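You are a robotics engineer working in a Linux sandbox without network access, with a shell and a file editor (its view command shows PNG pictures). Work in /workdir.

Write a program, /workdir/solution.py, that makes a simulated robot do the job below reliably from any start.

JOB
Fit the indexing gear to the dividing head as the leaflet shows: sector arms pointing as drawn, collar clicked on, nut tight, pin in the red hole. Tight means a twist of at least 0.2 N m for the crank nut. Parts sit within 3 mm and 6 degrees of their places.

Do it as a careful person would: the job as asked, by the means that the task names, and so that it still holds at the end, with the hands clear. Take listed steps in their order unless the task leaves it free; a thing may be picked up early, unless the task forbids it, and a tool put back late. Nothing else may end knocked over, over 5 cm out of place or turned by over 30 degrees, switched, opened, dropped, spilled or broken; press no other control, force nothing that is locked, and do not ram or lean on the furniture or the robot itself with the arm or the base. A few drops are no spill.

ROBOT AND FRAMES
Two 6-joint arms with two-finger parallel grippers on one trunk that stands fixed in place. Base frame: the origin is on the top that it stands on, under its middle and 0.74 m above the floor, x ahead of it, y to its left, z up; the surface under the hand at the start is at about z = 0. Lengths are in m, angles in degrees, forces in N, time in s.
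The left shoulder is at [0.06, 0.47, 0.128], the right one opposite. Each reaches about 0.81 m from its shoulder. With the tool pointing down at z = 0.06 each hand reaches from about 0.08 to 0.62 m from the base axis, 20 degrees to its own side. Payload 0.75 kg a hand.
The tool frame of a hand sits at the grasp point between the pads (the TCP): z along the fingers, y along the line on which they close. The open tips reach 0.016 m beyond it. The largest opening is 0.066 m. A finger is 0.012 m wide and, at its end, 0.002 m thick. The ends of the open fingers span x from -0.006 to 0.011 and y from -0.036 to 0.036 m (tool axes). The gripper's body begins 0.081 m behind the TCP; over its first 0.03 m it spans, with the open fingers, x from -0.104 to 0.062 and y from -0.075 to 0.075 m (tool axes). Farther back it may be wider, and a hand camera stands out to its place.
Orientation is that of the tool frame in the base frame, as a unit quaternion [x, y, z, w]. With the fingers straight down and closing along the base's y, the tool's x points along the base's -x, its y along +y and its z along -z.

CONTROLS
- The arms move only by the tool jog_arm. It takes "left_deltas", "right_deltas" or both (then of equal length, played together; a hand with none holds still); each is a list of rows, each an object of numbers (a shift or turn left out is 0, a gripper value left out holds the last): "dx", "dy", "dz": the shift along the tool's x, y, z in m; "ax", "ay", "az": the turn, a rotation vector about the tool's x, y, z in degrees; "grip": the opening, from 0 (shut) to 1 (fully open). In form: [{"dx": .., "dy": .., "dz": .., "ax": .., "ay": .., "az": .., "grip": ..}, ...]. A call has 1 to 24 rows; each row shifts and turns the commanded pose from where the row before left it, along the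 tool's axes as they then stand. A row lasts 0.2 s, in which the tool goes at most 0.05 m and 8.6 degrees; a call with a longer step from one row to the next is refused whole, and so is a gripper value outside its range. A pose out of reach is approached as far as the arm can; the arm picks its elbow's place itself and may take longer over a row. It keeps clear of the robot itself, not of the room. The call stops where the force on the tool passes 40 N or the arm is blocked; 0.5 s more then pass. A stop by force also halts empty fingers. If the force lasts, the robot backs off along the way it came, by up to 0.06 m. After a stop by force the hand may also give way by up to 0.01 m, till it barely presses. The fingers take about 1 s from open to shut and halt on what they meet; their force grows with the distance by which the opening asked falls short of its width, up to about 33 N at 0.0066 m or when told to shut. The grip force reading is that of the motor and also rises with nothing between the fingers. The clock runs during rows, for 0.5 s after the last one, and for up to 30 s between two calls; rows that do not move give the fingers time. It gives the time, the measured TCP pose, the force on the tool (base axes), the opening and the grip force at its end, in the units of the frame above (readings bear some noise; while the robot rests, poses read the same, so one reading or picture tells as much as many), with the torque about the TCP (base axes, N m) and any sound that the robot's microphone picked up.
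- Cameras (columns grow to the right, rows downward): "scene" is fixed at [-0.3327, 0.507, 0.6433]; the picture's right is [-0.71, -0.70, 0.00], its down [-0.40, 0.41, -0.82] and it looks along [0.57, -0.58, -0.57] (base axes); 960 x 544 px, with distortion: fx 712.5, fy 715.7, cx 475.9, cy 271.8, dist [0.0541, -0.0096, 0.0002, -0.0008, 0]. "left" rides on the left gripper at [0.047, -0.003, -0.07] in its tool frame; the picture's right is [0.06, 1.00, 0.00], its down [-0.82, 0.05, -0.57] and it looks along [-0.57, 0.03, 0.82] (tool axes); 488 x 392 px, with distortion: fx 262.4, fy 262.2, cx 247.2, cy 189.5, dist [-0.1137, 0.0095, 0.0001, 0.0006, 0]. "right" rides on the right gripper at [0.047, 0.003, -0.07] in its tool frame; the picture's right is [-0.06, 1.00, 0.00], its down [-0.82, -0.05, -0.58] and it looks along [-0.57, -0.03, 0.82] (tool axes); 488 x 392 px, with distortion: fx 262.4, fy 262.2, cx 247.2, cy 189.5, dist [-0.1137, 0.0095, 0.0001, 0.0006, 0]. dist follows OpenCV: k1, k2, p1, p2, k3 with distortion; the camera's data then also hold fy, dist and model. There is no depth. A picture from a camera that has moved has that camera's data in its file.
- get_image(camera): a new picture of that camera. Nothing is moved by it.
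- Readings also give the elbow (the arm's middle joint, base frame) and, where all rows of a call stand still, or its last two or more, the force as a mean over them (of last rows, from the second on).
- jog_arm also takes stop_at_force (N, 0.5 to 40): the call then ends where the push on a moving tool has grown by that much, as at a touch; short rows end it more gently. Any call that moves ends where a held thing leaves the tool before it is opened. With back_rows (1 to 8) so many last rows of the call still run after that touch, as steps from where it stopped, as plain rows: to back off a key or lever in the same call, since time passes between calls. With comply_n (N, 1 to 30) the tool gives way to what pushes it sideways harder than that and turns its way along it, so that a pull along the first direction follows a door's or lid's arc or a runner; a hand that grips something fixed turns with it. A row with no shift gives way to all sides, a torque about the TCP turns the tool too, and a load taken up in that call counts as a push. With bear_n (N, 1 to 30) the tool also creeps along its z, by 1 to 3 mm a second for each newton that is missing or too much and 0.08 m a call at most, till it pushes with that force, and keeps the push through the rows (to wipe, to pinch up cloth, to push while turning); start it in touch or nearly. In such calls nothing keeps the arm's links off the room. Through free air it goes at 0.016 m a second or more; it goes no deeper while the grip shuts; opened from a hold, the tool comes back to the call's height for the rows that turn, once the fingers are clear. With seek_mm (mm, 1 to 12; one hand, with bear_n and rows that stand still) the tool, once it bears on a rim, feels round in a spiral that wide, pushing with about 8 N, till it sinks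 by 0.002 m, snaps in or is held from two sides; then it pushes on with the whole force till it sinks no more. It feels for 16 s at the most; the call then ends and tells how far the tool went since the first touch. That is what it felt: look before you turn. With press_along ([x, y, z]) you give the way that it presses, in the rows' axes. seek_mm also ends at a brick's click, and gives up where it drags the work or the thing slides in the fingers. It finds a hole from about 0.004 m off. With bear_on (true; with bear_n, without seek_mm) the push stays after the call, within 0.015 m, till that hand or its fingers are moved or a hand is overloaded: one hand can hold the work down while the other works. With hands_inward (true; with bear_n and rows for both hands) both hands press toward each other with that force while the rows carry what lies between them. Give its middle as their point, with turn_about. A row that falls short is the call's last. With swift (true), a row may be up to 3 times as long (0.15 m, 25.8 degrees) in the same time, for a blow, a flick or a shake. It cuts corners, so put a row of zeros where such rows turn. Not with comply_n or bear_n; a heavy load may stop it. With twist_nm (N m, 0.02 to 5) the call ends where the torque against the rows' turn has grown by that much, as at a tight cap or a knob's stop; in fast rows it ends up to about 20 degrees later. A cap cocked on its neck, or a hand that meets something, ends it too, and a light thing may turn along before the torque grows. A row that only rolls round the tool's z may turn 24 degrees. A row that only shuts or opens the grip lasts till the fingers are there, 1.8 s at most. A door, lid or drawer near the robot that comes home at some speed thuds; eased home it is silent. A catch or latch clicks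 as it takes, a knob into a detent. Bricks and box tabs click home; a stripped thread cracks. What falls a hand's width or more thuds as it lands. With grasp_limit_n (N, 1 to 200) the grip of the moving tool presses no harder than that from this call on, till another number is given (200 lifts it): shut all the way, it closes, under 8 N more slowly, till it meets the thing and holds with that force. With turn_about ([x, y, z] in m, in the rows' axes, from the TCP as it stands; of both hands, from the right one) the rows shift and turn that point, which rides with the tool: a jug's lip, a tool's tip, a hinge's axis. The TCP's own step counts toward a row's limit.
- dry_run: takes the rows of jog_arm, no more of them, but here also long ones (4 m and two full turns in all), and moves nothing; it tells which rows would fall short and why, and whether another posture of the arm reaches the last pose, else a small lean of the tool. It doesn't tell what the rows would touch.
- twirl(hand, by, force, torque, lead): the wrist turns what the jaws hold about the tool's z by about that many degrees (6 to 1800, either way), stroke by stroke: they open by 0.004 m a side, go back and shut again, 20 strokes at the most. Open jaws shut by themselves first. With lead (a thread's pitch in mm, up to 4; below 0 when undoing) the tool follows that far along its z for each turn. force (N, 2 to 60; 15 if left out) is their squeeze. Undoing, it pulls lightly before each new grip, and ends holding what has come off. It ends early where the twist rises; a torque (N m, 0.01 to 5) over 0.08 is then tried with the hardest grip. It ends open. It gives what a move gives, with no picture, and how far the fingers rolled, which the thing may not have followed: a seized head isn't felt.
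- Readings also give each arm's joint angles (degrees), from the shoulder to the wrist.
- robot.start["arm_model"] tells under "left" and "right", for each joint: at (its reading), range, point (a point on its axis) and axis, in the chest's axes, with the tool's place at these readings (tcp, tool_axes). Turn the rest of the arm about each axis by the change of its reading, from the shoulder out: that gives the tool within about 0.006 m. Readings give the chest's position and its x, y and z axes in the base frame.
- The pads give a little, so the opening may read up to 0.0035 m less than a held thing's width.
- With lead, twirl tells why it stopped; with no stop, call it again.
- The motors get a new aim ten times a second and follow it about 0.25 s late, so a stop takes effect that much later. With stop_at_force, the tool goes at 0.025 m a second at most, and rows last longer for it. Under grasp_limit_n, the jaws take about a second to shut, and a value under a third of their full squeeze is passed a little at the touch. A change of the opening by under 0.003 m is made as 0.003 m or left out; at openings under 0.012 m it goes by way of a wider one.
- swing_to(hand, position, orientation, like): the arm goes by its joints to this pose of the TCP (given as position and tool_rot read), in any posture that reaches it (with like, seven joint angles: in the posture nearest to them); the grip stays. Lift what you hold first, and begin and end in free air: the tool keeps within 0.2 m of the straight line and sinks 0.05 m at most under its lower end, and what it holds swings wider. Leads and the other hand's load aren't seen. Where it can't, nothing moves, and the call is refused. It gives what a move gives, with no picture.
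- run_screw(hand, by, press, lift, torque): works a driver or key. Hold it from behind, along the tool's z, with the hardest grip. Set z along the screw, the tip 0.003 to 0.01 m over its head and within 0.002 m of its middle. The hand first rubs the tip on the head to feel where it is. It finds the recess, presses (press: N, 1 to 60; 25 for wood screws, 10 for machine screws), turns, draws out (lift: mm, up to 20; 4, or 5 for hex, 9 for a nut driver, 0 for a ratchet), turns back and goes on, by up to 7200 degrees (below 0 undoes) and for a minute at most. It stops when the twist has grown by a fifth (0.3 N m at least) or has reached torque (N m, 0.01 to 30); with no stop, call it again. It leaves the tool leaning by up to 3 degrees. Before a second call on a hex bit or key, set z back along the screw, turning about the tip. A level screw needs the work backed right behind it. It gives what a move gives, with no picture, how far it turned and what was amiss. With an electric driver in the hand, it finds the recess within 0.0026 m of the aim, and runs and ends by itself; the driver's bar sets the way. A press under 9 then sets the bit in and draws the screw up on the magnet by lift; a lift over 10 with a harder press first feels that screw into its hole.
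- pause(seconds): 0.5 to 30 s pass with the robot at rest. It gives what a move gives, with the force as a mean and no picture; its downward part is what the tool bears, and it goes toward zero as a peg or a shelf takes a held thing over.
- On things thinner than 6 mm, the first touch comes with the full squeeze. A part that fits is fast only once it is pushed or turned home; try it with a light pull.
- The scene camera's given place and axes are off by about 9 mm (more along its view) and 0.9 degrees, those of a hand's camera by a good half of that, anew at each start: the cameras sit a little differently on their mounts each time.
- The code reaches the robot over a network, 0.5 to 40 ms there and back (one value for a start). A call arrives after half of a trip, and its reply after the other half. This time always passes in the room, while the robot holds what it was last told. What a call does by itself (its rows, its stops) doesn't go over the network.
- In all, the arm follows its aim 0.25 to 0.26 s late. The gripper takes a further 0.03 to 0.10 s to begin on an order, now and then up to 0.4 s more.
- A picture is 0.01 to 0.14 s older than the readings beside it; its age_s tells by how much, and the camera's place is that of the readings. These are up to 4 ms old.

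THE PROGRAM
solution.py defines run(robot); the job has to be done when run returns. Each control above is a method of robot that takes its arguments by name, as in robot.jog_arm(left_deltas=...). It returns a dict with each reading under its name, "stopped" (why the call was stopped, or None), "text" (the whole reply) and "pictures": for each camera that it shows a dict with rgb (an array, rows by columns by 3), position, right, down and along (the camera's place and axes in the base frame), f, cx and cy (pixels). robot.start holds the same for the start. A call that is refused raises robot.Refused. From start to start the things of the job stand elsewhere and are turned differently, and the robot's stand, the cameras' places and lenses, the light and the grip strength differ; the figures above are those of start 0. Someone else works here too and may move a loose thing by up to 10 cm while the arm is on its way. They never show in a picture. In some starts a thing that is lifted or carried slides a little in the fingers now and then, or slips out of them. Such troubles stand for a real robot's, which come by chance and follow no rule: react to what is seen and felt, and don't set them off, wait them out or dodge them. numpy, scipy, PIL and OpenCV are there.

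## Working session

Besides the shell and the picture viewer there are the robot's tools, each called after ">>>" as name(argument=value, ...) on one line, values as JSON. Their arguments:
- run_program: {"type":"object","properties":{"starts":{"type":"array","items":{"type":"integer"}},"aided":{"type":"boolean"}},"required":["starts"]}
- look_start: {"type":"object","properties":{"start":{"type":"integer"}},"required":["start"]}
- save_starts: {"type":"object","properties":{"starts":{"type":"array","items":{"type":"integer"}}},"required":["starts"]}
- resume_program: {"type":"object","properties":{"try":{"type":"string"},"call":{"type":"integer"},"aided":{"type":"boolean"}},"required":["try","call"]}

Start 0 reads:
time_s: 0.0
left_position: [0.3197, 0.1539, 0.275]
left_tool_rot: [0.001, 1.0, 0.004, -0.003]
left_wrist_force: [0.0, 0.6, -0.4]
left_ft_torque: [0.05, 0.02, 0.03]
left_gripper_width: 0.0659
left_finger_force: 0.1
left_joint angles: [50.6, 11.5, 0.0, 66.0, 0.0, 103.1, 50.5]
left_elbow: [0.135, 0.379, 0.41]
right_position: [0.3416, -0.096, 0.2515]
right_tool_rot: [0.0, 1.0, -0.004, -0.003]
right_wrist_force: [-0.1, 0.2, -0.2]
right_ft_torque: [-0.03, 0.03, 0.01]
right_gripper_width: 0.0659
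right_finger_force: 0.1
right_joint angles: [53.0, 24.9, 0.0, 50.3, 0.0, 105.4, 52.9]
right_elbow: [0.169, -0.326, 0.3749]
chest position: [0.0002, -0.0002, 0.1279]
chest axes: [[1.0, -0.0002, 0.0], [0.0002, 1.0, 0.0], [0.0, 0.0, 1.0]]
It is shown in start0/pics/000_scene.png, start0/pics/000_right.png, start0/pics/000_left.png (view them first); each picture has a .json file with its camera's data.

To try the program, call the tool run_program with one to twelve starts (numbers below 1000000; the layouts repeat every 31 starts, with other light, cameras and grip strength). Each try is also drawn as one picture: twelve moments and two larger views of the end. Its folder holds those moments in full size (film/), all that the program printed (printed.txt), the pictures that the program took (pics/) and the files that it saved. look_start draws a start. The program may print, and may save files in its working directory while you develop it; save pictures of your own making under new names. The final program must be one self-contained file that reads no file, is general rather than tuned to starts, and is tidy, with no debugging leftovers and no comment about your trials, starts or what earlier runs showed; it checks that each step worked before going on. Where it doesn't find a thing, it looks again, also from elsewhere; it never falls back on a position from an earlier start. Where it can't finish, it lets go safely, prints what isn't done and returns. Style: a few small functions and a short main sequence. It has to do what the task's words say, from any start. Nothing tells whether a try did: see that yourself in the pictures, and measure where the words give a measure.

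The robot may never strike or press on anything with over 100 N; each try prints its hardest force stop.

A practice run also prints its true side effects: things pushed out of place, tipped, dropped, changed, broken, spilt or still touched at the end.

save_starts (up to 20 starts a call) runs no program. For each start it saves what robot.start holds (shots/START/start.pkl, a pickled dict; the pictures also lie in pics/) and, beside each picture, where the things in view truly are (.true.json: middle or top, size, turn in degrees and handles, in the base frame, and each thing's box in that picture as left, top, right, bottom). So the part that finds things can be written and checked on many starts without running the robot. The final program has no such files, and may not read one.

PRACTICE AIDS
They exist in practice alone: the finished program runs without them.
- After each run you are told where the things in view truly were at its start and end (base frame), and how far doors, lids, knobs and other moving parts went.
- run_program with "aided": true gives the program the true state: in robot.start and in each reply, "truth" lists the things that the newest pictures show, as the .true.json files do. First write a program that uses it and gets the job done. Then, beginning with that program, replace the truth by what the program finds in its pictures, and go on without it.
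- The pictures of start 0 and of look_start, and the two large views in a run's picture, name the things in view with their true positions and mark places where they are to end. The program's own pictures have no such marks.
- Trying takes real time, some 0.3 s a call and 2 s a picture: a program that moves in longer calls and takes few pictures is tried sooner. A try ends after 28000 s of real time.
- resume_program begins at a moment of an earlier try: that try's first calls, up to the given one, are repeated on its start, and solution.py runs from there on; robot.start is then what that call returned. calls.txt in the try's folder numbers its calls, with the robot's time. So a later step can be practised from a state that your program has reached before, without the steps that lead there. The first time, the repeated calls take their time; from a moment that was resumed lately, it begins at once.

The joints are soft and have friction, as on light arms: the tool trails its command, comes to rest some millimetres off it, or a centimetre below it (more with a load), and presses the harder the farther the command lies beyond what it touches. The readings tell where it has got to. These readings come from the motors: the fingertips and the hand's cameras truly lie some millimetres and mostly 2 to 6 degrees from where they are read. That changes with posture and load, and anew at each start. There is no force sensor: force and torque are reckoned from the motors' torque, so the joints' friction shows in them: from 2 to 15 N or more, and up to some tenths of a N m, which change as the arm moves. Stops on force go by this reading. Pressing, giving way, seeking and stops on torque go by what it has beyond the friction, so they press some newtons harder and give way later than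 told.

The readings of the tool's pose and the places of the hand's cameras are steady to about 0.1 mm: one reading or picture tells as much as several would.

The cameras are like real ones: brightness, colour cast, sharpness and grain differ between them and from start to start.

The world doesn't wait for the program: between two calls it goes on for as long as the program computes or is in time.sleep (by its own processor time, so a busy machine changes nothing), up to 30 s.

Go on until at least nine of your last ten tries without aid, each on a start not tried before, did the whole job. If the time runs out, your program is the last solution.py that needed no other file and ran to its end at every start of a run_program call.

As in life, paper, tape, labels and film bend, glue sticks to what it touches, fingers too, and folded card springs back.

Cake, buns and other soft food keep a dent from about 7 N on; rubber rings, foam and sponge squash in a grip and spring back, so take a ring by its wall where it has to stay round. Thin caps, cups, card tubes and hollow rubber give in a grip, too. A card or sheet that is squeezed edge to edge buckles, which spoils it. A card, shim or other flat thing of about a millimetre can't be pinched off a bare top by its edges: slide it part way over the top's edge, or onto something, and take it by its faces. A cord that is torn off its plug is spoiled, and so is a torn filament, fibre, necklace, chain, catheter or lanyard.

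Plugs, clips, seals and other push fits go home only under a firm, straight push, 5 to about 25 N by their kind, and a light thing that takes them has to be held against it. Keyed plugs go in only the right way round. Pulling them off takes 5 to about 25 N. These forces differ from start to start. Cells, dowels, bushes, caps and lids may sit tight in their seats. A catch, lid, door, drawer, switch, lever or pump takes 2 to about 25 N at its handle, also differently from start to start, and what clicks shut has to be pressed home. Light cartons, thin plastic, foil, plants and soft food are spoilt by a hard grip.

```bash
cd /workdir && ls -laR . | head -50 && for f in start0/pics/*.json; do echo $f; cat $f; echo; done; nproc; free -g; python3 -c "import cv2, scipy, numpy; print(cv2.__version__, scipy.__version__, numpy.__version__)"
```

```text
.:
total 16
drwxr-xr-x  4 agent agent 4096 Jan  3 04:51 .
drwxr-xr-x 22 root  root  4096 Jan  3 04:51 ..
drwxr-xr-x  2 agent agent 4096 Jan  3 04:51 pics
drwxr-xr-x  3 agent agent 4096 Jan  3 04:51 start0

./pics:
total 8
drwxr-xr-x 2 agent agent 4096 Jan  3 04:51 .
drwxr-xr-x 4 agent agent 4096 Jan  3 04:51 ..

./start0:
total 12
drwxr-xr-x 3 agent agent 4096 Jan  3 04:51 .
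drwxr-xr-x 4 agent agent 4096 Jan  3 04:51 ..
drwxr-xr-x 2 agent agent 4096 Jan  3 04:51 pics

./start0/pics:
total 1212
drwxr-xr-x 2 agent agent   4096 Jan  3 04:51 .
drwxr-xr-x 3 agent agent   4096 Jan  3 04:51 ..
-rw-r--r-- 1 agent agent    275 Jan  1  1970 000_left.json
-rw-r--r-- 1 agent agent 263754 Jan  1  1970 000_left.png
-rw-r--r-- 1 agent agent    279 Jan  1  1970 000_right.json
-rw-r--r-- 1 agent agent 249168 Jan  1  1970 000_right.png
-rw-r--r-- 1 agent agent    276 Jan  1  1970 000_scene.json
-rw-r--r-- 1 agent agent 702603 Jan  1  1970 000_scene.png
start0/pics/000_left.json
{"position": [0.2727, 0.1512, 0.3464], "right": [-0.0588, 0.9983, 0.0084], "down": [0.8206, 0.0435, 0.5698], "along": [0.5685, 0.0404, -0.8217], "f": 262.4, "cx": 247.2, "cy": 189.5, "fy": 262.2, "dist": [-0.1137, 0.0095, 0.0001, 0.0006, 0], "model": "radial", "age_s": 0.03}
start0/pics/000_right.json
{"position": [0.2941, -0.0908, 0.3222], "right": [0.0588, 0.9982, -0.0099], "down": [0.8211, -0.0427, 0.5692], "along": [0.5678, -0.0416, -0.8221], "f": 262.4, "cx": 247.2, "cy": 189.5, "fy": 262.2, "dist": [-0.1137, 0.0095, 0.0001, 0.0006, 0], "model": "radial", "age_s": 0.024}
start0/pics/000_scene.json
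{"position": [-0.3327, 0.507, 0.6433], "right": [-0.7132, -0.7009, 0.0], "down": [-0.402, 0.409, -0.8192], "along": [0.5742, -0.5843, -0.5735], "f": 712.5, "cx": 475.9, "cy": 271.8, "fy": 715.7, "dist": [0.0541, -0.0096, 0.0002, -0.0008, 0], "model": "radial", "age_s": 0.112}
2
               total        used        free      shared  buff/cache   available
Mem:               3           0           3           0           0           3
Swap:              0           0           0
4.12.0 1.16.1 2.3.5
```

View /workdir/start0/pics/000_scene.png

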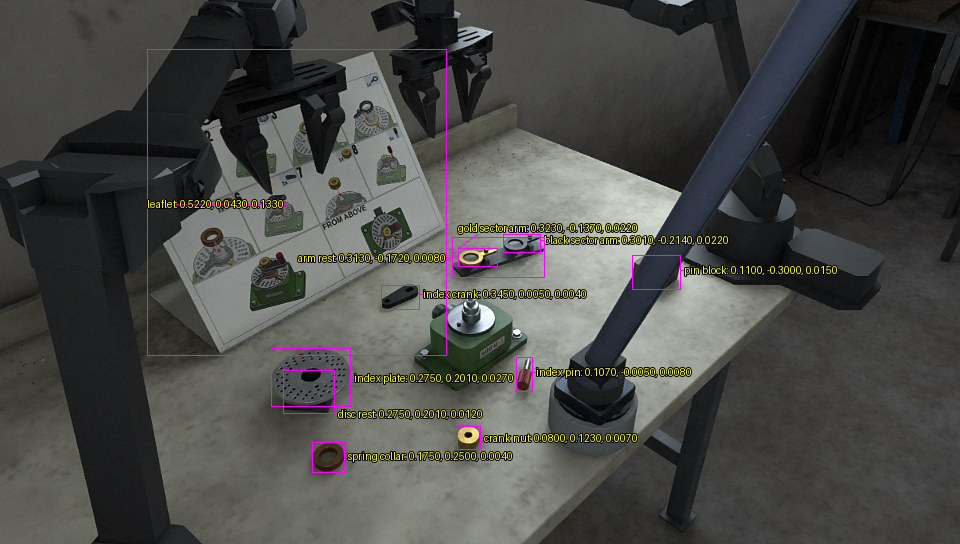

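View /workdir/start0/pics/000_right.png

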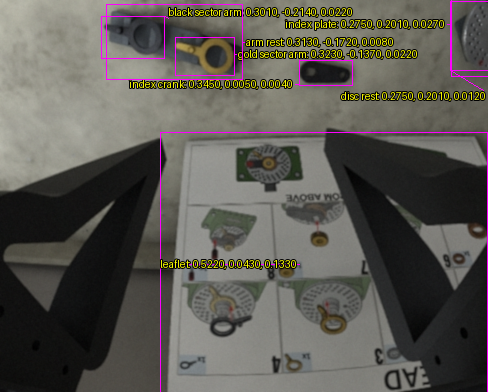

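View /workdir/start0/pics/000_left.png

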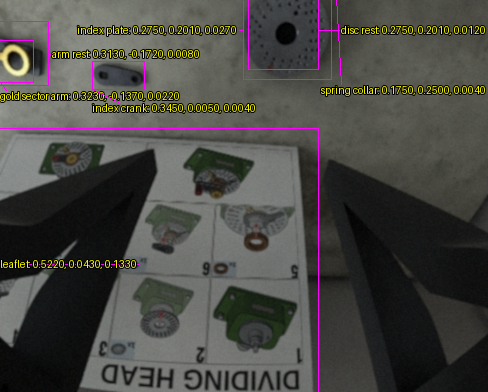

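>>> save_starts(starts=[0,1,2,3,4,5,6,7,8,9,10,11,12,13,14,15])

```text
shots/0: start.pkl, pics/000_scene.true.json, pics/000_right.true.json, pics/000_left.true.json
shots/1: start.pkl, pics/000_scene.true.json, pics/000_right.true.json, pics/000_left.true.json
shots/2: start.pkl, pics/000_scene.true.json, pics/000_right.true.json, pics/000_left.true.json
shots/3: start.pkl, pics/000_scene.true.json, pics/000_right.true.json, pics/000_left.true.json
shots/4: start.pkl, pics/000_scene.true.json, pics/000_right.true.json, pics/000_left.true.json
shots/5: start.pkl, pics/000_scene.true.json, pics/000_right.true.json, pics/000_left.true.json
shots/6: start.pkl, pics/000_scene.true.json, pics/000_right.true.json, pics/000_left.true.json
shots/7: start.pkl, pics/000_scene.true.json, pics/000_right.true.json, pics/000_left.true.json
shots/8: start.pkl, pics/000_scene.true.json, pics/000_right.true.json, pics/000_left.true.json
shots/9: start.pkl, pics/000_scene.true.json, pics/000_right.true.json, pics/000_left.true.json
shots/10: start.pkl, pics/000_scene.true.json, pics/000_right.true.json, pics/000_left.true.json
shots/11: start.pkl, pics/000_scene.true.json, pics/000_right.true.json, pics/000_left.true.json
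shots/12: start.pkl, pics/000_scene.true.json, pics/000_right.true.json, pics/000_left.true.json
shots/13: start.pkl, pics/000_scene.true.json, pics/000_right.true.json, pics/000_left.true.json
shots/14: start.pkl, pics/000_scene.true.json, pics/000_right.true.json, pics/000_left.true.json
shots/15: start.pkl, pics/000_scene.true.json, pics/000_right.true.json, pics/000_left.true.json
```

```bash
cd /workdir && ls -R shots/0 && cat shots/0/pics/000_scene.true.json && python3 -c "
import pickle
s=pickle.load(open('shots/0/start.pkl','rb'))
for k,v in s.items():
    if k=='pictures':
        for c,p in v.items(): print(c,{a:(b if a!='rgb' else b.shape) for a,b in p.items()})
    else: print(k,':',v)
"
```

```text
shots/0:
pics
start.pkl

shots/0/pics:
000_left.json
000_left.png
000_left.true.json
000_right.json
000_right.png
000_right.true.json
000_scene.json
000_scene.png
000_scene.true.json
{"time_s": 0.0, "things": [{"name": "index plate", "centre": [0.275, 0.201, 0.027], "size": [0.093, 0.093, 0.005], "yaw": -17.0, "tilt": 0, "foot_top_z": [0.024, 0.029], "box": [271, 348, 350, 406]}, {"name": "gold sector arm", "centre": [0.323, -0.137, 0.022], "size": [0.065, 0.038, 0.011], "yaw": -106.0, "tilt": 0, "foot_top_z": [0.016, 0.027], "box": [458, 248, 497, 266]}, {"name": "black sector arm", "centre": [0.301, -0.214, 0.022], "size": [0.065, 0.038, 0.011], "yaw": -106.0, "tilt": 0, "foot_top_z": [0.016, 0.027], "box": [503, 234, 540, 252]}, {"name": "index crank", "centre": [0.345, 0.005, 0.004], "size": [0.062, 0.026, 0.008], "yaw": 87.0, "tilt": 0, "foot_top_z": [0.0, 0.008], "box": [381, 285, 419, 309]}, {"name": "index pin", "centre": [0.107, -0.005, 0.008], "size": [0.015, 0.015, 0.053], "yaw": -148.0, "tilt": 90, "foot_top_z": [0.0, 0.015], "box": [516, 357, 532, 391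]}, {"name": "spring collar", "centre": [0.175, 0.25, 0.004], "size": [0.034, 0.034, 0.008], "yaw": 20.0, "tilt": 0, "foot_top_z": [0.0, 0.008], "box": [312, 442, 344, 472]}, {"name": "crank nut", "centre": [0.08, 0.123, 0.007], "size": [0.026, 0.026, 0.014], "yaw": -113.0, "tilt": 0, "foot_top_z": [0.0, 0.014], "box": [457, 426, 480, 449]}, {"name": "arm rest", "centre": [0.313, -0.172, 0.008], "size": [0.15, 0.034, 0.016], "yaw": -106.0, "tilt": 0, "foot_top_z": [0.0, 0.016], "box": [452, 237, 544, 277]}, {"name": "disc rest", "centre": [0.275, 0.201, 0.012], "size": [0.066, 0.056, 0.024], "yaw": -52.0, "tilt": 0, "foot_top_z": [0.0, 0.024], "box": [283, 370, 334, 413]}, {"name": "leaflet", "centre": [0.522, 0.043, 0.133], "size": [0.42, 0.193, 0.265], "yaw": -88.0, "tilt": 0, "foot_top_z": [0.0, 0.265], "box": [147, 49, 446, 355]}, {"name": "pin block", "centre": [0.11, -0.3, 0.015], "size": [0.05, 0.05, 0.03], "yaw": -90.0, "tilt": 0, "foot_top_z": [0.0, 0.03], "box": [632, 255, 680, 289]}]}stopped : None
text : time_s: 0.0
left_position: [0.3197, 0.1539, 0.275]
left_tool_rot: [0.001, 1.0, 0.004, -0.003]
left_wrist_force: [0.0, 0.6, -0.4]
left_ft_torque: [0.05, 0.02, 0.03]
left_gripper_width: 0.0659
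left_finger_force: 0.1
left_joint angles: [50.6, 11.5, 0.0, 66.0, 0.0, 103.1, 50.5]
left_elbow: [0.135, 0.379, 0.41]
right_position: [0.3416, -0.096, 0.2515]
right_tool_rot: [0.0, 1.0, -0.004, -0.003]
right_wrist_force: [-0.1, 0.2, -0.2]
right_ft_torque: [-0.03, 0.03, 0.01]
right_gripper_width: 0.0659
right_finger_force: 0.1
right_joint angles: [53.0, 24.9, 0.0, 50.3, 0.0, 105.4, 52.9]
right_elbow: [0.169, -0.326, 0.3749]
chest position: [0.0002, -0.0002, 0.1279]
chest axes: [[1.0, -0.0002, 0.0], [0.0002, 1.0, 0.0], [0.0, 0.0, 1.0]]
time_s : 0.0
left_position : [0.3197, 0.1539, 0.275]
left_tool_rot : [0.001, 1.0, 0.004, -0.003]
left_wrist_force : [0.0, 0.6, -0.4]
left_ft_torque : [0.05, 0.02, 0.03]
left_gripper_width : 0.0659
left_finger_force : 0.1
left_joint angles : [50.6, 11.5, 0.0, 66.0, 0.0, 103.1, 50.5]
left_elbow : [0.135, 0.379, 0.41]
right_position : [0.3416, -0.096, 0.2515]
right_tool_rot : [0.0, 1.0, -0.004, -0.003]
right_wrist_force : [-0.1, 0.2, -0.2]
right_ft_torque : [-0.03, 0.03, 0.01]
right_gripper_width : 0.0659
right_finger_force : 0.1
right_joint angles : [53.0, 24.9, 0.0, 50.3, 0.0, 105.4, 52.9]
right_elbow : [0.169, -0.326, 0.3749]
chest position : [0.0002, -0.0002, 0.1279]
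chest axes : [[1.0, -0.0002, 0.0], [0.0002, 1.0, 0.0], [0.0, 0.0, 1.0]]
scene {'position': array([-0.3327,  0.507 ,  0.6433]), 'right': array([-0.7132, -0.7009,  0.    ]), 'down': array([-0.402 ,  0.409 , -0.8192]), 'along': array([ 0.5742, -0.5843, -0.5735]), 'f': 712.5, 'cx': 475.9, 'cy': 271.8, 'fy': 715.7, 'dist': array([ 0.0541, -0.0096,  0.0002, -0.0008,  0.    ]), 'model': 'radial', 'age_s': 0.112, 'rgb': (544, 960, 3)}
right {'position': array([ 0.2941, -0.0908,  0.3222]), 'right': array([ 0.0588,  0.9982, -0.0099]), 'down': array([ 0.8211, -0.0427,  0.5692]), 'along': array([ 0.5678, -0.0416, -0.8221]), 'f': 262.4, 'cx': 247.2, 'cy': 189.5, 'fy': 262.2, 'dist': array([-1.137e-01,  9.500e-03,  1.000e-04,  6.000e-04,  0.000e+00]), 'model': 'radial', 'age_s': 0.024, 'rgb': (392, 488, 3)}
left {'position': array([0.2727, 0.1512, 0.3464]), 'right': array([-0.0588,  0.9983,  0.0084]), 'down': array([0.8206, 0.0435, 0.5698]), 'along': array([ 0.5685,  0.0404, -0.8217]), 'f': 262.4, 'cx': 247.2, 'cy': 189.5, 'fy': 262.2, 'dist': array([-1.137e-01,  9.500e-03,  1.000e-04,  6.000e-04,  0.000e+00]), 'model': 'radial', 'age_s': 0.03, 'rgb': (392, 488, 3)}
arm_model : {'left': {'at': [50.61, 11.5, 0.0, 66.03, 0.0, 103.09, 50.5], 'range': [[-175.0, 175.0], [-104.0, 70.0], [0.0, 0.0], [2.0, 178.0], [-175.0, 175.0], [-105.0, 126.0], [-175.0, 175.0]], 'point': [[0.06, 0.47, -0.048], [0.06, 0.47, 0.0], [0.06, 0.47, 0.0], [0.135, 0.3787, 0.2821], [0.2589, 0.2278, 0.3253], [0.3209, 0.1523, 0.3469], [0.3201, 0.1532, 0.2422]], 'axis': [[0.0, 0.0, -1.0], [0.7729, 0.6346, 0.0], [0.0, 0.0, 0.0], [0.7729, 0.6346, 0.0], [-0.6196, 0.7546, -0.216], [0.7729, 0.6346, 0.0], [0.0068, -0.0083, 0.9999]], 'slides': [False, False, False, False, False, False, False], 'tcp': [0.3196, 0.154, 0.1472],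 'tool_axes': [[-1.0, 0.0012, 0.006], [0.0012, 1.0, 0.0083], [-0.006, 0.0083, -0.9999]]}, 'right': {'at': [53.02, 24.94, 0.0, 50.33, 0.04, 105.42, 52.93], 'range': [[-175.0, 175.0], [-104.0, 70.0], [0.0, 0.0], [2.0, 178.0], [-175.0, 175.0], [-105.0, 126.0], [-175.0, 175.0]], 'point': [[0.06, -0.47, -0.048], [0.06, -0.47, 0.0], [0.06, -0.47, 0.0], [0.1686, -0.3258, 0.2469], [0.2849, -0.1713, 0.2978], [0.3431, -0.094, 0.3232], [0.3423, -0.095, 0.2185]], 'axis': [[0.0, 0.0, 1.0], [-0.7989, 0.6015, 0.0], [0.0, 0.0, 0.0], [-0.7989, 0.6015, 0.0], [0.5817, 0.7726, 0.2543], [-0.799, 0.6013, 0.0006], [-0.0077, -0.0092, -0.9999]], 'slides': [False, False, False, False, False, False, False], 'tcp': [0.3416, -0.0958, 0.1235], 'tool_axes': [[-1.0, -0.001, 0.0069], [-0.001, 1.0, -0.0092], [-0.0069, -0.0092, -0.9999]]}}
```

>>> save_starts(starts=[16,17,18,19,20,21,22,23,24,25,26,27,28,29,30])

```text
shots/16: start.pkl, pics/000_scene.true.json, pics/000_right.true.json, pics/000_left.true.json
shots/17: start.pkl, pics/000_scene.true.json, pics/000_right.true.json, pics/000_left.true.json
shots/18: start.pkl, pics/000_scene.true.json, pics/000_right.true.json, pics/000_left.true.json
shots/19: start.pkl, pics/000_scene.true.json, pics/000_right.true.json, pics/000_left.true.json
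shots/20: start.pkl, pics/000_scene.true.json, pics/000_right.true.json, pics/000_left.true.json
shots/21: start.pkl, pics/000_scene.true.json, pics/000_right.true.json, pics/000_left.true.json
shots/22: start.pkl, pics/000_scene.true.json, pics/000_right.true.json, pics/000_left.true.json
shots/23: start.pkl, pics/000_scene.true.json, pics/000_right.true.json, pics/000_left.true.json
shots/24: start.pkl, pics/000_scene.true.json, pics/000_right.true.json, pics/000_left.true.json
shots/25: start.pkl, pics/000_scene.true.json, pics/000_right.true.json, pics/000_left.true.json
shots/26: start.pkl, pics/000_scene.true.json, pics/000_right.true.json, pics/000_left.true.json
shots/27: start.pkl, pics/000_scene.true.json, pics/000_right.true.json, pics/000_left.true.json
shots/28: start.pkl, pics/000_scene.true.json, pics/000_right.true.json, pics/000_left.true.json
shots/29: start.pkl, pics/000_scene.true.json, pics/000_right.true.json, pics/000_left.true.json
shots/30: start.pkl, pics/000_scene.true.json, pics/000_right.true.json, pics/000_left.true.json
```

```bash
cd /workdir && mkdir -p dev && cat > dev/list_truth.py <<'E'
import json,pickle,glob
import numpy as np
for s in range(31):
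    T={}
    for c in ['scene','left','right']:
        for t in json.load(open(f'shots/{s}/pics/000_{c}.true.json'))['things']: T[t['name']]=t
    st=pickle.load(open(f'shots/{s}/start.pkl','rb'))
    print(s, st['left_position'],st['right_position'], st['pictures']['scene']['position'], st['pictures']['scene']['f'],st['pictures']['left']['f'])
    print('   ',' | '.join(f"{n.split()[0] if 'sector' in n else n.replace('index ','')} {t['centre'][0]:.3f},{t['centre'][1]:.3f},{t['centre'][2]:.3f} y{t['yaw']:.0f} t{t['tilt']}" for n,t in T.items()))
E
python3 dev/list_truth.py
python3 -c "
import pickle,numpy as np,cv2
for k in range(3):
    ims=[pickle.load(open(f'shots/{s}/start.pkl','rb'))['pictures']['scene']['rgb'] for s in range(k*4+1,k*4+5)]
    m=np.vstack([np.hstack(ims[:2]),np.hstack(ims[2:])])
    cv2.imwrite(f'dev/m{k}.png',m[...,::-1])
"
```

```text
0 [0.3197, 0.1539, 0.275] [0.3416, -0.096, 0.2515] [-0.3327  0.507   0.6433] 712.5 262.4
    plate 0.275,0.201,0.027 y-17 t0 | gold 0.323,-0.137,0.022 y-106 t0 | black 0.301,-0.214,0.022 y-106 t0 | crank 0.345,0.005,0.004 y87 t0 | pin 0.107,-0.005,0.008 y-148 t90 | spring collar 0.175,0.250,0.004 y20 t0 | crank nut 0.080,0.123,0.007 y-113 t0 | arm rest 0.313,-0.172,0.008 y-106 t0 | disc rest 0.275,0.201,0.012 y-52 t0 | leaflet 0.522,0.043,0.133 y-88 t0 | pin block 0.110,-0.300,0.015 y-90 t0
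1 [0.3325, 0.1234, 0.2516] [0.315, -0.1619, 0.2737] [-0.2649  0.4406  0.778 ] 712.5 262.4
    plate 0.209,0.210,0.027 y-93 t0 | gold 0.283,-0.129,0.022 y-91 t0 | black 0.282,-0.209,0.022 y-91 t0 | crank 0.203,-0.369,0.004 y-28 t0 | pin 0.304,-0.029,0.008 y-44 t90 | spring collar 0.230,0.320,0.004 y-86 t0 | crank nut 0.275,0.040,0.007 y-145 t0 | leaflet 0.467,0.041,0.133 y-88 t0 | arm rest 0.282,-0.166,0.008 y-91 t0 | disc rest 0.209,0.210,0.012 y-128 t0 | pin block 0.110,-0.300,0.015 y-90 t0
2 [0.3336, 0.121, 0.2514] [0.3306, -0.1265, 0.2514] [-0.113   0.0706  0.9694] 704.5 262.4
    plate 0.232,0.265,0.027 y-37 t0 | gold 0.234,-0.213,0.022 y-100 t0 | black 0.221,-0.291,0.022 y-100 t0 | crank 0.312,-0.211,0.004 y44 t0 | pin 0.175,-0.124,0.008 y-12 t90 | spring collar 0.262,0.158,0.004 y105 t0 | crank nut 0.176,0.118,0.007 y48 t0 | leaflet 0.477,-0.011,0.133 y-96 t0 | arm rest 0.228,-0.248,0.008 y-100 t0 | disc rest 0.232,0.265,0.012 y-72 t0 | pin block 0.110,-0.300,0.015 y-90 t0
3 [0.3304, 0.1284, 0.2509] [0.3063, -0.179, 0.2523] [-0.2876 -0.5055  0.7825] 712.5 262.4
    plate 0.236,0.185,0.027 y-71 t0 | gold 0.268,-0.123,0.022 y-57 t0 | black 0.311,-0.191,0.022 y-57 t0 | crank 0.292,-0.002,0.004 y-163 t0 | pin 0.274,-0.350,0.008 y-40 t90 | spring collar 0.228,0.351,0.004 y-49 t0 | crank nut 0.159,0.298,0.007 y-55 t0 | leaflet 0.469,-0.098,0.133 y-93 t0 | arm rest 0.287,-0.154,0.008 y-57 t0 | disc rest 0.236,0.185,0.012 y-106 t0 | pin block 0.110,-0.300,0.015 y-90 t0
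4 [0.3245, 0.1426, 0.2514] [0.3097, -0.1728, 0.2515] [-0.3236  0.389   0.84  ] 616.9 262.4
    plate 0.314,0.237,0.027 y-79 t0 | gold 0.291,-0.232,0.022 y-70 t0 | black 0.319,-0.307,0.022 y-70 t0 | crank 0.078,-0.108,0.004 y-99 t0 | pin 0.214,-0.167,0.008 y141 t90 | spring collar 0.359,0.080,0.004 y15 t0 | crank nut 0.048,0.165,0.007 y-54 t0 | leaflet 0.505,0.073,0.133 y-88 t0 | disc rest 0.314,0.237,0.012 y-114 t0 | arm rest 0.304,-0.266,0.008 y-70 t0 | pin block 0.110,-0.300,0.015 y-90 t0
5 [0.3053, 0.18, 0.2523] [0.2721, -0.101, 0.2903] [-0.3108  0.4568  0.829 ] 630.7 262.4
    plate 0.292,0.233,0.027 y-68 t0 | gold 0.308,-0.167,0.022 y-123 t0 | black 0.264,-0.234,0.022 y-123 t0 | crank 0.199,0.139,0.004 y-108 t0 | pin 0.001,-0.290,0.008 y164 t90 | spring collar 0.052,0.191,0.004 y-13 t0 | crank nut 0.136,0.308,0.007 y136 t0 | disc rest 0.292,0.233,0.012 y-103 t0 | leaflet 0.471,-0.006,0.133 y-90 t0 | arm rest 0.288,-0.198,0.008 y-123 t0 | pin block 0.110,-0.300,0.015 y-90 t0
6 [0.3243, 0.1434, 0.2519] [0.3139, -0.1643, 0.2518] [-0.2592  0.493   0.7217] 626.9 262.4
    plate 0.275,0.133,0.027 y-76 t0 | gold 0.197,-0.203,0.022 y-81 t0 | black 0.209,-0.282,0.022 y-81 t0 | crank 0.091,-0.081,0.004 y105 t0 | pin 0.061,-0.167,0.008 y-38 t90 | spring collar 0.165,0.215,0.004 y-91 t0 | crank nut 0.132,0.272,0.007 y67 t0 | disc rest 0.275,0.133,0.012 y-111 t0 | arm rest 0.203,-0.239,0.008 y-81 t0 | leaflet 0.515,-0.021,0.133 y-92 t0 | pin block 0.110,-0.300,0.015 y-90 t0
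7 [0.3222, 0.1475, 0.2509] [0.3423, -0.0906, 0.2504] [-0.3343  0.5525  0.679 ] 669.7 262.4
    plate 0.212,0.227,0.027 y-87 t0 | gold 0.180,-0.120,0.022 y-76 t0 | black 0.200,-0.197,0.022 y-76 t0 | crank 0.265,0.093,0.004 y123 t0 | pin 0.044,-0.238,0.008 y-167 t90 | spring collar 0.301,0.258,0.004 y173 t0 | crank nut 0.037,0.226,0.007 y108 t0 | leaflet 0.472,0.023,0.133 y-81 t0 | disc rest 0.212,0.227,0.012 y-122 t0 | arm rest 0.189,-0.155,0.008 y-76 t0 | pin block 0.110,-0.300,0.015 y-90 t0
8 [0.3087, 0.174, 0.2773] [0.3344, -0.1173, 0.2515] [-0.3526 -0.5037  0.7386] 684.1 262.4
    plate 0.235,0.274,0.027 y-75 t0 | gold 0.256,-0.215,0.022 y-123 t0 | black 0.213,-0.283,0.022 y-123 t0 | crank 0.225,0.144,0.004 y-42 t0 | pin 0.028,-0.201,0.008 y-125 t90 | spring collar 0.292,-0.031,0.004 y-92 t0 | crank nut 0.036,0.210,0.007 y127 t0 | leaflet 0.499,0.084,0.133 y-94 t0 | arm rest 0.237,-0.246,0.008 y-123 t0 | disc rest 0.235,0.274,0.012 y-110 t0 | pin block 0.110,-0.300,0.015 y-90 t0
9 [0.3456, 0.08, 0.251] [0.3168, -0.1585, 0.2519] [-0.2412  0.3743  0.8659] 688.7 262.4
    plate 0.212,0.176,0.027 y-24 t0 | gold 0.322,-0.207,0.022 y-115 t0 | black 0.288,-0.280,0.022 y-115 t0 | crank 0.118,-0.178,0.004 y20 t0 | pin 0.083,-0.106,0.008 y101 t90 | spring collar 0.118,0.187,0.004 y87 t0 | crank nut 0.057,0.090,0.007 y48 t0 | leaflet 0.406,0.098,0.133 y-90 t0 | arm rest 0.306,-0.240,0.008 y-115 t0 | disc rest 0.212,0.176,0.012 y-59 t0 | pin block 0.110,-0.300,0.015 y-90 t0
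10 [0.2894, 0.0267, 0.2509] [0.2882, -0.2065, 0.2754] [-0.1976  0.5665  0.6871] 618.1 262.4
    plate 0.206,0.253,0.027 y-62 t0 | gold 0.273,-0.217,0.022 y-70 t0 | black 0.301,-0.292,0.022 y-70 t0 | crank 0.125,-0.148,0.004 y-99 t0 | pin 0.180,-0.235,0.008 y5 t90 | spring collar 0.291,0.143,0.004 y20 t0 | crank nut 0.276,-0.009,0.007 y51 t0 | arm rest 0.285,-0.251,0.008 y-70 t0 | leaflet 0.503,-0.093,0.133 y-92 t0 | pin block 0.110,-0.300,0.015 y-90 t0 | disc rest 0.206,0.253,0.012 y-97 t0
11 [0.3492, 0.2304, 0.2521] [0.3343, -0.118, 0.2512] [-0.2197 -0.4666  0.667 ] 624.4 262.4
    plate 0.155,0.264,0.027 y-25 t0 | gold 0.202,-0.126,0.022 y-77 t0 | black 0.220,-0.204,0.022 y-77 t0 | crank 0.050,-0.178,0.004 y102 t0 | pin 0.149,-0.074,0.008 y-66 t90 | spring collar 0.085,0.071,0.004 y-82 t0 | crank nut 0.213,0.135,0.007 y7 t0 | leaflet 0.487,0.027,0.133 y-87 t0 | arm rest 0.211,-0.162,0.008 y-77 t0 | disc rest 0.155,0.264,0.012 y-60 t0 | pin block 0.110,-0.300,0.015 y-90 t0
12 [0.3427, 0.0915, 0.2506] [0.3087, -0.1743, 0.2516] [-0.2754 -0.498   0.7453] 634.2 262.4
    plate 0.290,0.143,0.027 y-57 t0 | gold 0.322,-0.224,0.022 y-94 t0 | black 0.316,-0.304,0.022 y-94 t0 | crank 0.104,-0.194,0.004 y132 t0 | pin 0.208,-0.331,0.008 y16 t90 | spring collar 0.006,0.121,0.004 y134 t0 | crank nut 0.161,0.342,0.007 y-172 t0 | leaflet 0.501,0.011,0.133 y-87 t0 | disc rest 0.290,0.143,0.012 y-92 t0 | arm rest 0.319,-0.261,0.008 y-94 t0 | pin block 0.110,-0.300,0.015 y-90 t0
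13 [0.3262, 0.1397, 0.2521] [0.3366, -0.1103, 0.2516] [-0.2143  0.3736  0.9061] 712.5 262.4
    plate 0.293,0.197,0.027 y-50 t0 | gold 0.345,-0.172,0.022 y-88 t0 | black 0.348,-0.252,0.022 y-88 t0 | crank 0.290,0.095,0.004 y160 t0 | pin 0.037,-0.121,0.008 y107 t90 | spring collar 0.098,-0.054,0.004 y-89 t0 | crank nut 0.179,0.164,0.007 y-133 t0 | leaflet 0.491,-0.027,0.133 y-89 t0 | disc rest 0.293,0.197,0.012 y-85 t0 | arm rest 0.346,-0.209,0.008 y-88 t0 | pin block 0.110,-0.300,0.015 y-90 t0
14 [0.3376, 0.1079, 0.2516] [0.2991, -0.1898, 0.2522] [-0.4462  0.4952  0.6801] 712.5 262.4
    plate 0.315,0.153,0.027 y-81 t0 | gold 0.266,-0.223,0.022 y-70 t0 | black 0.293,-0.298,0.022 y-70 t0 | crank 0.017,-0.306,0.004 y-97 t0 | pin 0.035,-0.096,0.008 y-4 t90 | spring collar 0.304,0.020,0.004 y16 t0 | crank nut 0.183,0.119,0.007 y95 t0 | leaflet 0.515,0.118,0.133 y-90 t0 | disc rest 0.315,0.153,0.012 y-116 t0 | arm rest 0.278,-0.257,0.008 y-70 t0 | pin block 0.110,-0.300,0.015 y-90 t0
15 [0.3237, 0.1442, 0.252] [0.3316, -0.1246, 0.2514] [-0.3106  0.449   0.8079] 569.0 262.4
    plate 0.313,0.132,0.027 y-68 t0 | gold 0.187,-0.139,0.022 y-126 t0 | black 0.140,-0.204,0.022 y-126 t0 | crank 0.370,-0.043,0.004 y-23 t0 | pin 0.322,-0.163,0.008 y147 t90 | spring collar 0.120,0.141,0.004 y61 t0 | crank nut -0.001,0.249,0.007 y-93 t0 | disc rest 0.313,0.132,0.012 y-103 t0 | leaflet 0.524,0.049,0.133 y-88 t0 | arm rest 0.165,-0.168,0.008 y-126 t0 | pin block 0.110,-0.300,0.015 y-90 t0
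16 [0.3483, 0.0681, 0.2507] [0.3511, -0.2279, 0.252] [-0.2352 -0.436   0.8476] 712.5 262.4
    plate 0.128,0.213,0.027 y-19 t0 | gold 0.255,-0.243,0.022 y-88 t0 | black 0.257,-0.323,0.022 y-88 t0 | crank 0.362,-0.155,0.004 y-179 t0 | pin 0.206,-0.121,0.008 y-52 t90 | spring collar 0.291,-0.014,0.004 y-124 t0 | crank nut 0.306,0.092,0.007 y-14 t0 | leaflet 0.459,0.099,0.133 y-93 t0 | arm rest 0.256,-0.279,0.008 y-88 t0 | pin block 0.110,-0.300,0.015 y-90 t0 | disc rest 0.128,0.213,0.012 y-54 t0
17 [0.322, 0.1471, 0.2512] [0.3344, -0.1169, 0.2513] [-0.2862  0.4979  0.7321] 605.4 262.4
    plate 0.207,0.205,0.027 y-34 t0 | gold 0.238,-0.224,0.022 y-103 t0 | black 0.220,-0.302,0.022 y-103 t0 | pin 0.073,-0.178,0.017 y85 t112 | spring collar 0.285,0.088,0.004 y-94 t0 | crank nut 0.027,0.241,0.007 y-146 t0 | leaflet 0.503,-0.005,0.133 y-83 t0 | disc rest 0.207,0.205,0.012 y-69 t0 | arm rest 0.229,-0.259,0.008 y-103 t0 | pin block 0.110,-0.300,0.015 y-90 t0
18 [0.2851, 0.2115, 0.3003] [0.3487, -0.0651, 0.2507] [-0.3688  0.5397  0.6652] 692.6 262.4
    plate 0.189,0.238,0.027 y-58 t0 | gold 0.275,-0.211,0.022 y-110 t0 | black 0.248,-0.286,0.022 y-110 t0 | crank 0.168,-0.162,0.004 y-125 t0 | pin 0.271,-0.040,0.008 y179 t90 | spring collar 0.006,-0.159,0.004 y27 t0 | crank nut 0.058,0.232,0.007 y-56 t0 | leaflet 0.383,0.106,0.133 y-93 t0 | disc rest 0.189,0.238,0.012 y-93 t0 | arm rest 0.263,-0.245,0.008 y-110 t0 | pin block 0.110,-0.300,0.015 y-90 t0
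19 [0.2994, 0.1897, 0.2529] [0.3435, -0.087, 0.2505] [-0.1523  0.5344  0.8332] 586.0 262.4
    plate 0.228,0.205,0.027 y-38 t0 | gold 0.274,-0.187,0.022 y-56 t0 | black 0.319,-0.253,0.022 y-56 t0 | crank 0.056,0.148,0.004 y114 t0 | pin 0.040,-0.150,0.008 y-43 t90 | spring collar 0.338,0.083,0.004 y115 t0 | crank nut 0.058,0.273,0.007 y131 t0 | leaflet 0.503,-0.062,0.133 y-89 t0 | disc rest 0.228,0.205,0.012 y-73 t0 | arm rest 0.295,-0.217,0.008 y-56 t0 | pin block 0.110,-0.300,0.015 y-90 t0
20 [0.3459, 0.0788, 0.2508] [0.3007, -0.1877, 0.2906] [-0.2477 -0.46    0.8429] 712.5 262.4
    plate 0.308,0.150,0.027 y-23 t0 | gold 0.350,-0.196,0.022 y-97 t0 | black 0.340,-0.275,0.022 y-97 t0 | crank 0.318,-0.050,0.004 y-10 t0 | pin 0.221,-0.133,0.008 y-125 t90 | spring collar 0.326,0.046,0.004 y-98 t0 | crank nut 0.108,0.115,0.007 y-79 t0 | leaflet 0.494,0.115,0.133 y-93 t0 | disc rest 0.308,0.150,0.012 y-58 t0 | arm rest 0.345,-0.232,0.008 y-97 t0 | pin block 0.110,-0.300,0.015 y-90 t0
21 [0.3761, 0.3869, 0.2529] [0.3004, -0.4695, 0.3251] [ 0.5155 -0.292   1.0528] 668.0 262.4
    plate 0.191,-0.183,0.027 y163 t0 | gold 0.040,0.205,0.022 y86 t0 | black 0.046,0.285,0.022 y86 t0 | crank 0.121,0.168,0.004 y133 t0 | pin 0.315,0.323,0.008 y-97 t90 | spring collar 0.288,0.124,0.004 y-119 t0 | crank nut 0.309,0.035,0.007 y30 t0 | pin block 0.240,0.350,0.015 y90 t0 | arm rest 0.043,0.241,0.008 y86 t0 | disc rest 0.191,-0.183,0.012 y128 t0
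22 [0.3865, 0.2784, 0.2523] [0.2875, -0.0386, 0.2499] [-0.1205  0.572   0.7542] 679.2 262.4
    plate 0.286,0.243,0.027 y-88 t0 | gold 0.158,-0.131,0.022 y-65 t0 | black 0.193,-0.203,0.022 y-65 t0 | crank 0.065,-0.227,0.004 y-30 t0 | pin 0.285,-0.034,0.008 y3 t90 | spring collar 0.037,0.192,0.004 y19 t0 | crank nut 0.092,0.228,0.007 y-157 t0 | leaflet 0.470,-0.058,0.133 y-101 t0 | disc rest 0.286,0.243,0.012 y-123 t0 | arm rest 0.174,-0.164,0.008 y-65 t0 | pin block 0.110,-0.300,0.015 y-90 t0
23 [0.2673, 0.1136, 0.2888] [0.2655, -0.1172, 0.294] [-0.1953  0.3916  0.756 ] 667.3 262.4
    plate 0.131,0.160,0.027 y-90 t0 | gold 0.183,-0.236,0.022 y-92 t0 | black 0.180,-0.316,0.022 y-92 t0 | crank 0.300,-0.168,0.004 y-37 t0 | pin 0.269,-0.054,0.008 y161 t90 | spring collar 0.285,0.121,0.004 y156 t0 | crank nut 0.283,0.178,0.007 y127 t0 | leaflet 0.466,-0.034,0.133 y-87 t0 | disc rest 0.131,0.160,0.012 y-125 t0 | arm rest 0.182,-0.272,0.008 y-92 t0 | pin block 0.110,-0.300,0.015 y-90 t0
24 [0.2876, 0.0415, 0.2512] [0.2985, -0.1914, 0.2523] [-0.359   0.4975  0.4853] 712.5 262.4
    plate 0.275,0.133,0.027 y-77 t0 | gold 0.348,-0.211,0.022 y-85 t0 | black 0.354,-0.290,0.022 y-85 t0 | crank 0.102,-0.094,0.004 y172 t0 | pin 0.220,-0.213,0.008 y-144 t90 | spring collar 0.352,-0.006,0.004 y1 t0 | crank nut 0.145,0.133,0.007 y-169 t0 | arm rest 0.351,-0.247,0.008 y-85 t0 | disc rest 0.275,0.133,0.012 y-112 t0 | leaflet 0.511,-0.040,0.133 y-93 t0 | pin block 0.110,-0.300,0.015 y-90 t0
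25 [0.2889, 0.0329, 0.2503] [0.3937, -0.3958, 0.2528] [-0.4082 -0.632   0.6291] 712.5 262.4
    plate 0.211,0.154,0.027 y-27 t0 | gold 0.315,-0.199,0.022 y-92 t0 | black 0.313,-0.279,0.022 y-92 t0 | crank 0.128,-0.143,0.004 y58 t0 | pin 0.040,-0.233,0.008 y-65 t90 | spring collar 0.052,0.176,0.004 y-57 t0 | crank nut 0.338,-0.057,0.007 y-104 t0 | disc rest 0.211,0.154,0.012 y-62 t0 | leaflet 0.512,-0.067,0.133 y-94 t0 | arm rest 0.314,-0.235,0.008 y-92 t0 | pin block 0.110,-0.300,0.015 y-90 t0
26 [0.3327, 0.1232, 0.2522] [0.3097, -0.1729, 0.2518] [-0.3397 -0.8842  0.8483] 712.5 262.4
    plate 0.197,0.252,0.027 y-56 t0 | gold 0.200,-0.142,0.022 y-66 t0 | black 0.233,-0.215,0.022 y-66 t0 | crank 0.059,-0.115,0.004 y57 t0 | pin 0.348,-0.269,0.008 y-40 t90 | spring collar 0.290,0.158,0.004 y54 t0 | crank nut 0.175,0.122,0.007 y-32 t0 | leaflet 0.443,0.085,0.133 y-93 t0 | arm rest 0.215,-0.175,0.008 y-66 t0 | disc rest 0.197,0.252,0.012 y-91 t0 | pin block 0.110,-0.300,0.015 y-90 t0
27 [0.3203, 0.1522, 0.2523] [0.3355, -0.1143, 0.2509] [-0.1504  0.2004  0.9628] 618.1 262.4
    plate 0.154,0.275,0.027 y-17 t0 | gold 0.317,-0.111,0.022 y-75 t0 | black 0.338,-0.188,0.022 y-75 t0 | crank 0.317,0.014,0.004 y91 t0 | pin 0.226,-0.153,0.008 y154 t90 | spring collar 0.008,0.129,0.004 y120 t0 | crank nut 0.185,0.183,0.007 y162 t0 | leaflet 0.484,0.116,0.133 y-88 t0 | arm rest 0.327,-0.146,0.008 y-75 t0 | disc rest 0.154,0.275,0.012 y-52 t0 | pin block 0.110,-0.300,0.015 y-90 t0
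28 [0.3361, 0.3756, 0.2536] [0.3, -0.4701, 0.3259] [-0.3885 -0.609   0.8011] 700.5 262.4
    plate 0.165,0.210,0.027 y-41 t0 | gold 0.183,-0.121,0.022 y-86 t0 | black 0.188,-0.201,0.022 y-86 t0 | crank 0.048,-0.165,0.004 y21 t0 | pin 0.042,-0.099,0.008 y129 t90 | spring collar 0.289,0.295,0.004 y78 t0 | crank nut 0.053,0.307,0.007 y-36 t0 | disc rest 0.165,0.210,0.012 y-76 t0 | leaflet 0.419,0.023,0.133 y-91 t0 | pin block 0.060,-0.300,0.015 y-90 t0
29 [0.308, 0.1759, 0.252] [0.349, -0.0632, 0.2501] [-0.4009 -0.5602  0.7324] 712.5 262.4
    plate 0.209,0.168,0.027 y-64 t0 | gold 0.279,-0.101,0.022 y-109 t0 | black 0.253,-0.177,0.022 y-109 t0 | crank 0.313,-0.314,0.004 y141 t0 | pin 0.006,-0.195,0.008 y73 t90 | spring collar 0.287,0.151,0.004 y-78 t0 | crank nut 0.207,0.312,0.007 y-112 t0 | leaflet 0.473,0.089,0.133 y-99 t0 | disc rest 0.209,0.168,0.012 y-99 t0 | arm rest 0.267,-0.136,0.008 y-109 t0 | pin block 0.110,-0.300,0.015 y-90 t0
30 [0.3101, 0.1725, 0.2965] [0.2878, -0.0369, 0.2499] [-0.2486  0.3944  0.8672] 637.7 262.4
    plate 0.236,0.212,0.027 y-41 t0 | gold 0.324,-0.227,0.022 y-72 t0 | black 0.348,-0.303,0.022 y-72 t0 | crank 0.220,-0.326,0.004 y88 t0 | pin 0.317,-0.023,0.008 y81 t90 | spring collar 0.004,0.083,0.004 y-63 t0 | crank nut 0.167,0.347,0.007 y54 t0 | leaflet 0.506,0.004,0.133 y-87 t0 | disc rest 0.236,0.212,0.012 y-76 t0 | arm rest 0.335,-0.262,0.008 y-72 t0 | pin block 0.110,-0.300,0.015 y-90 t0
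```

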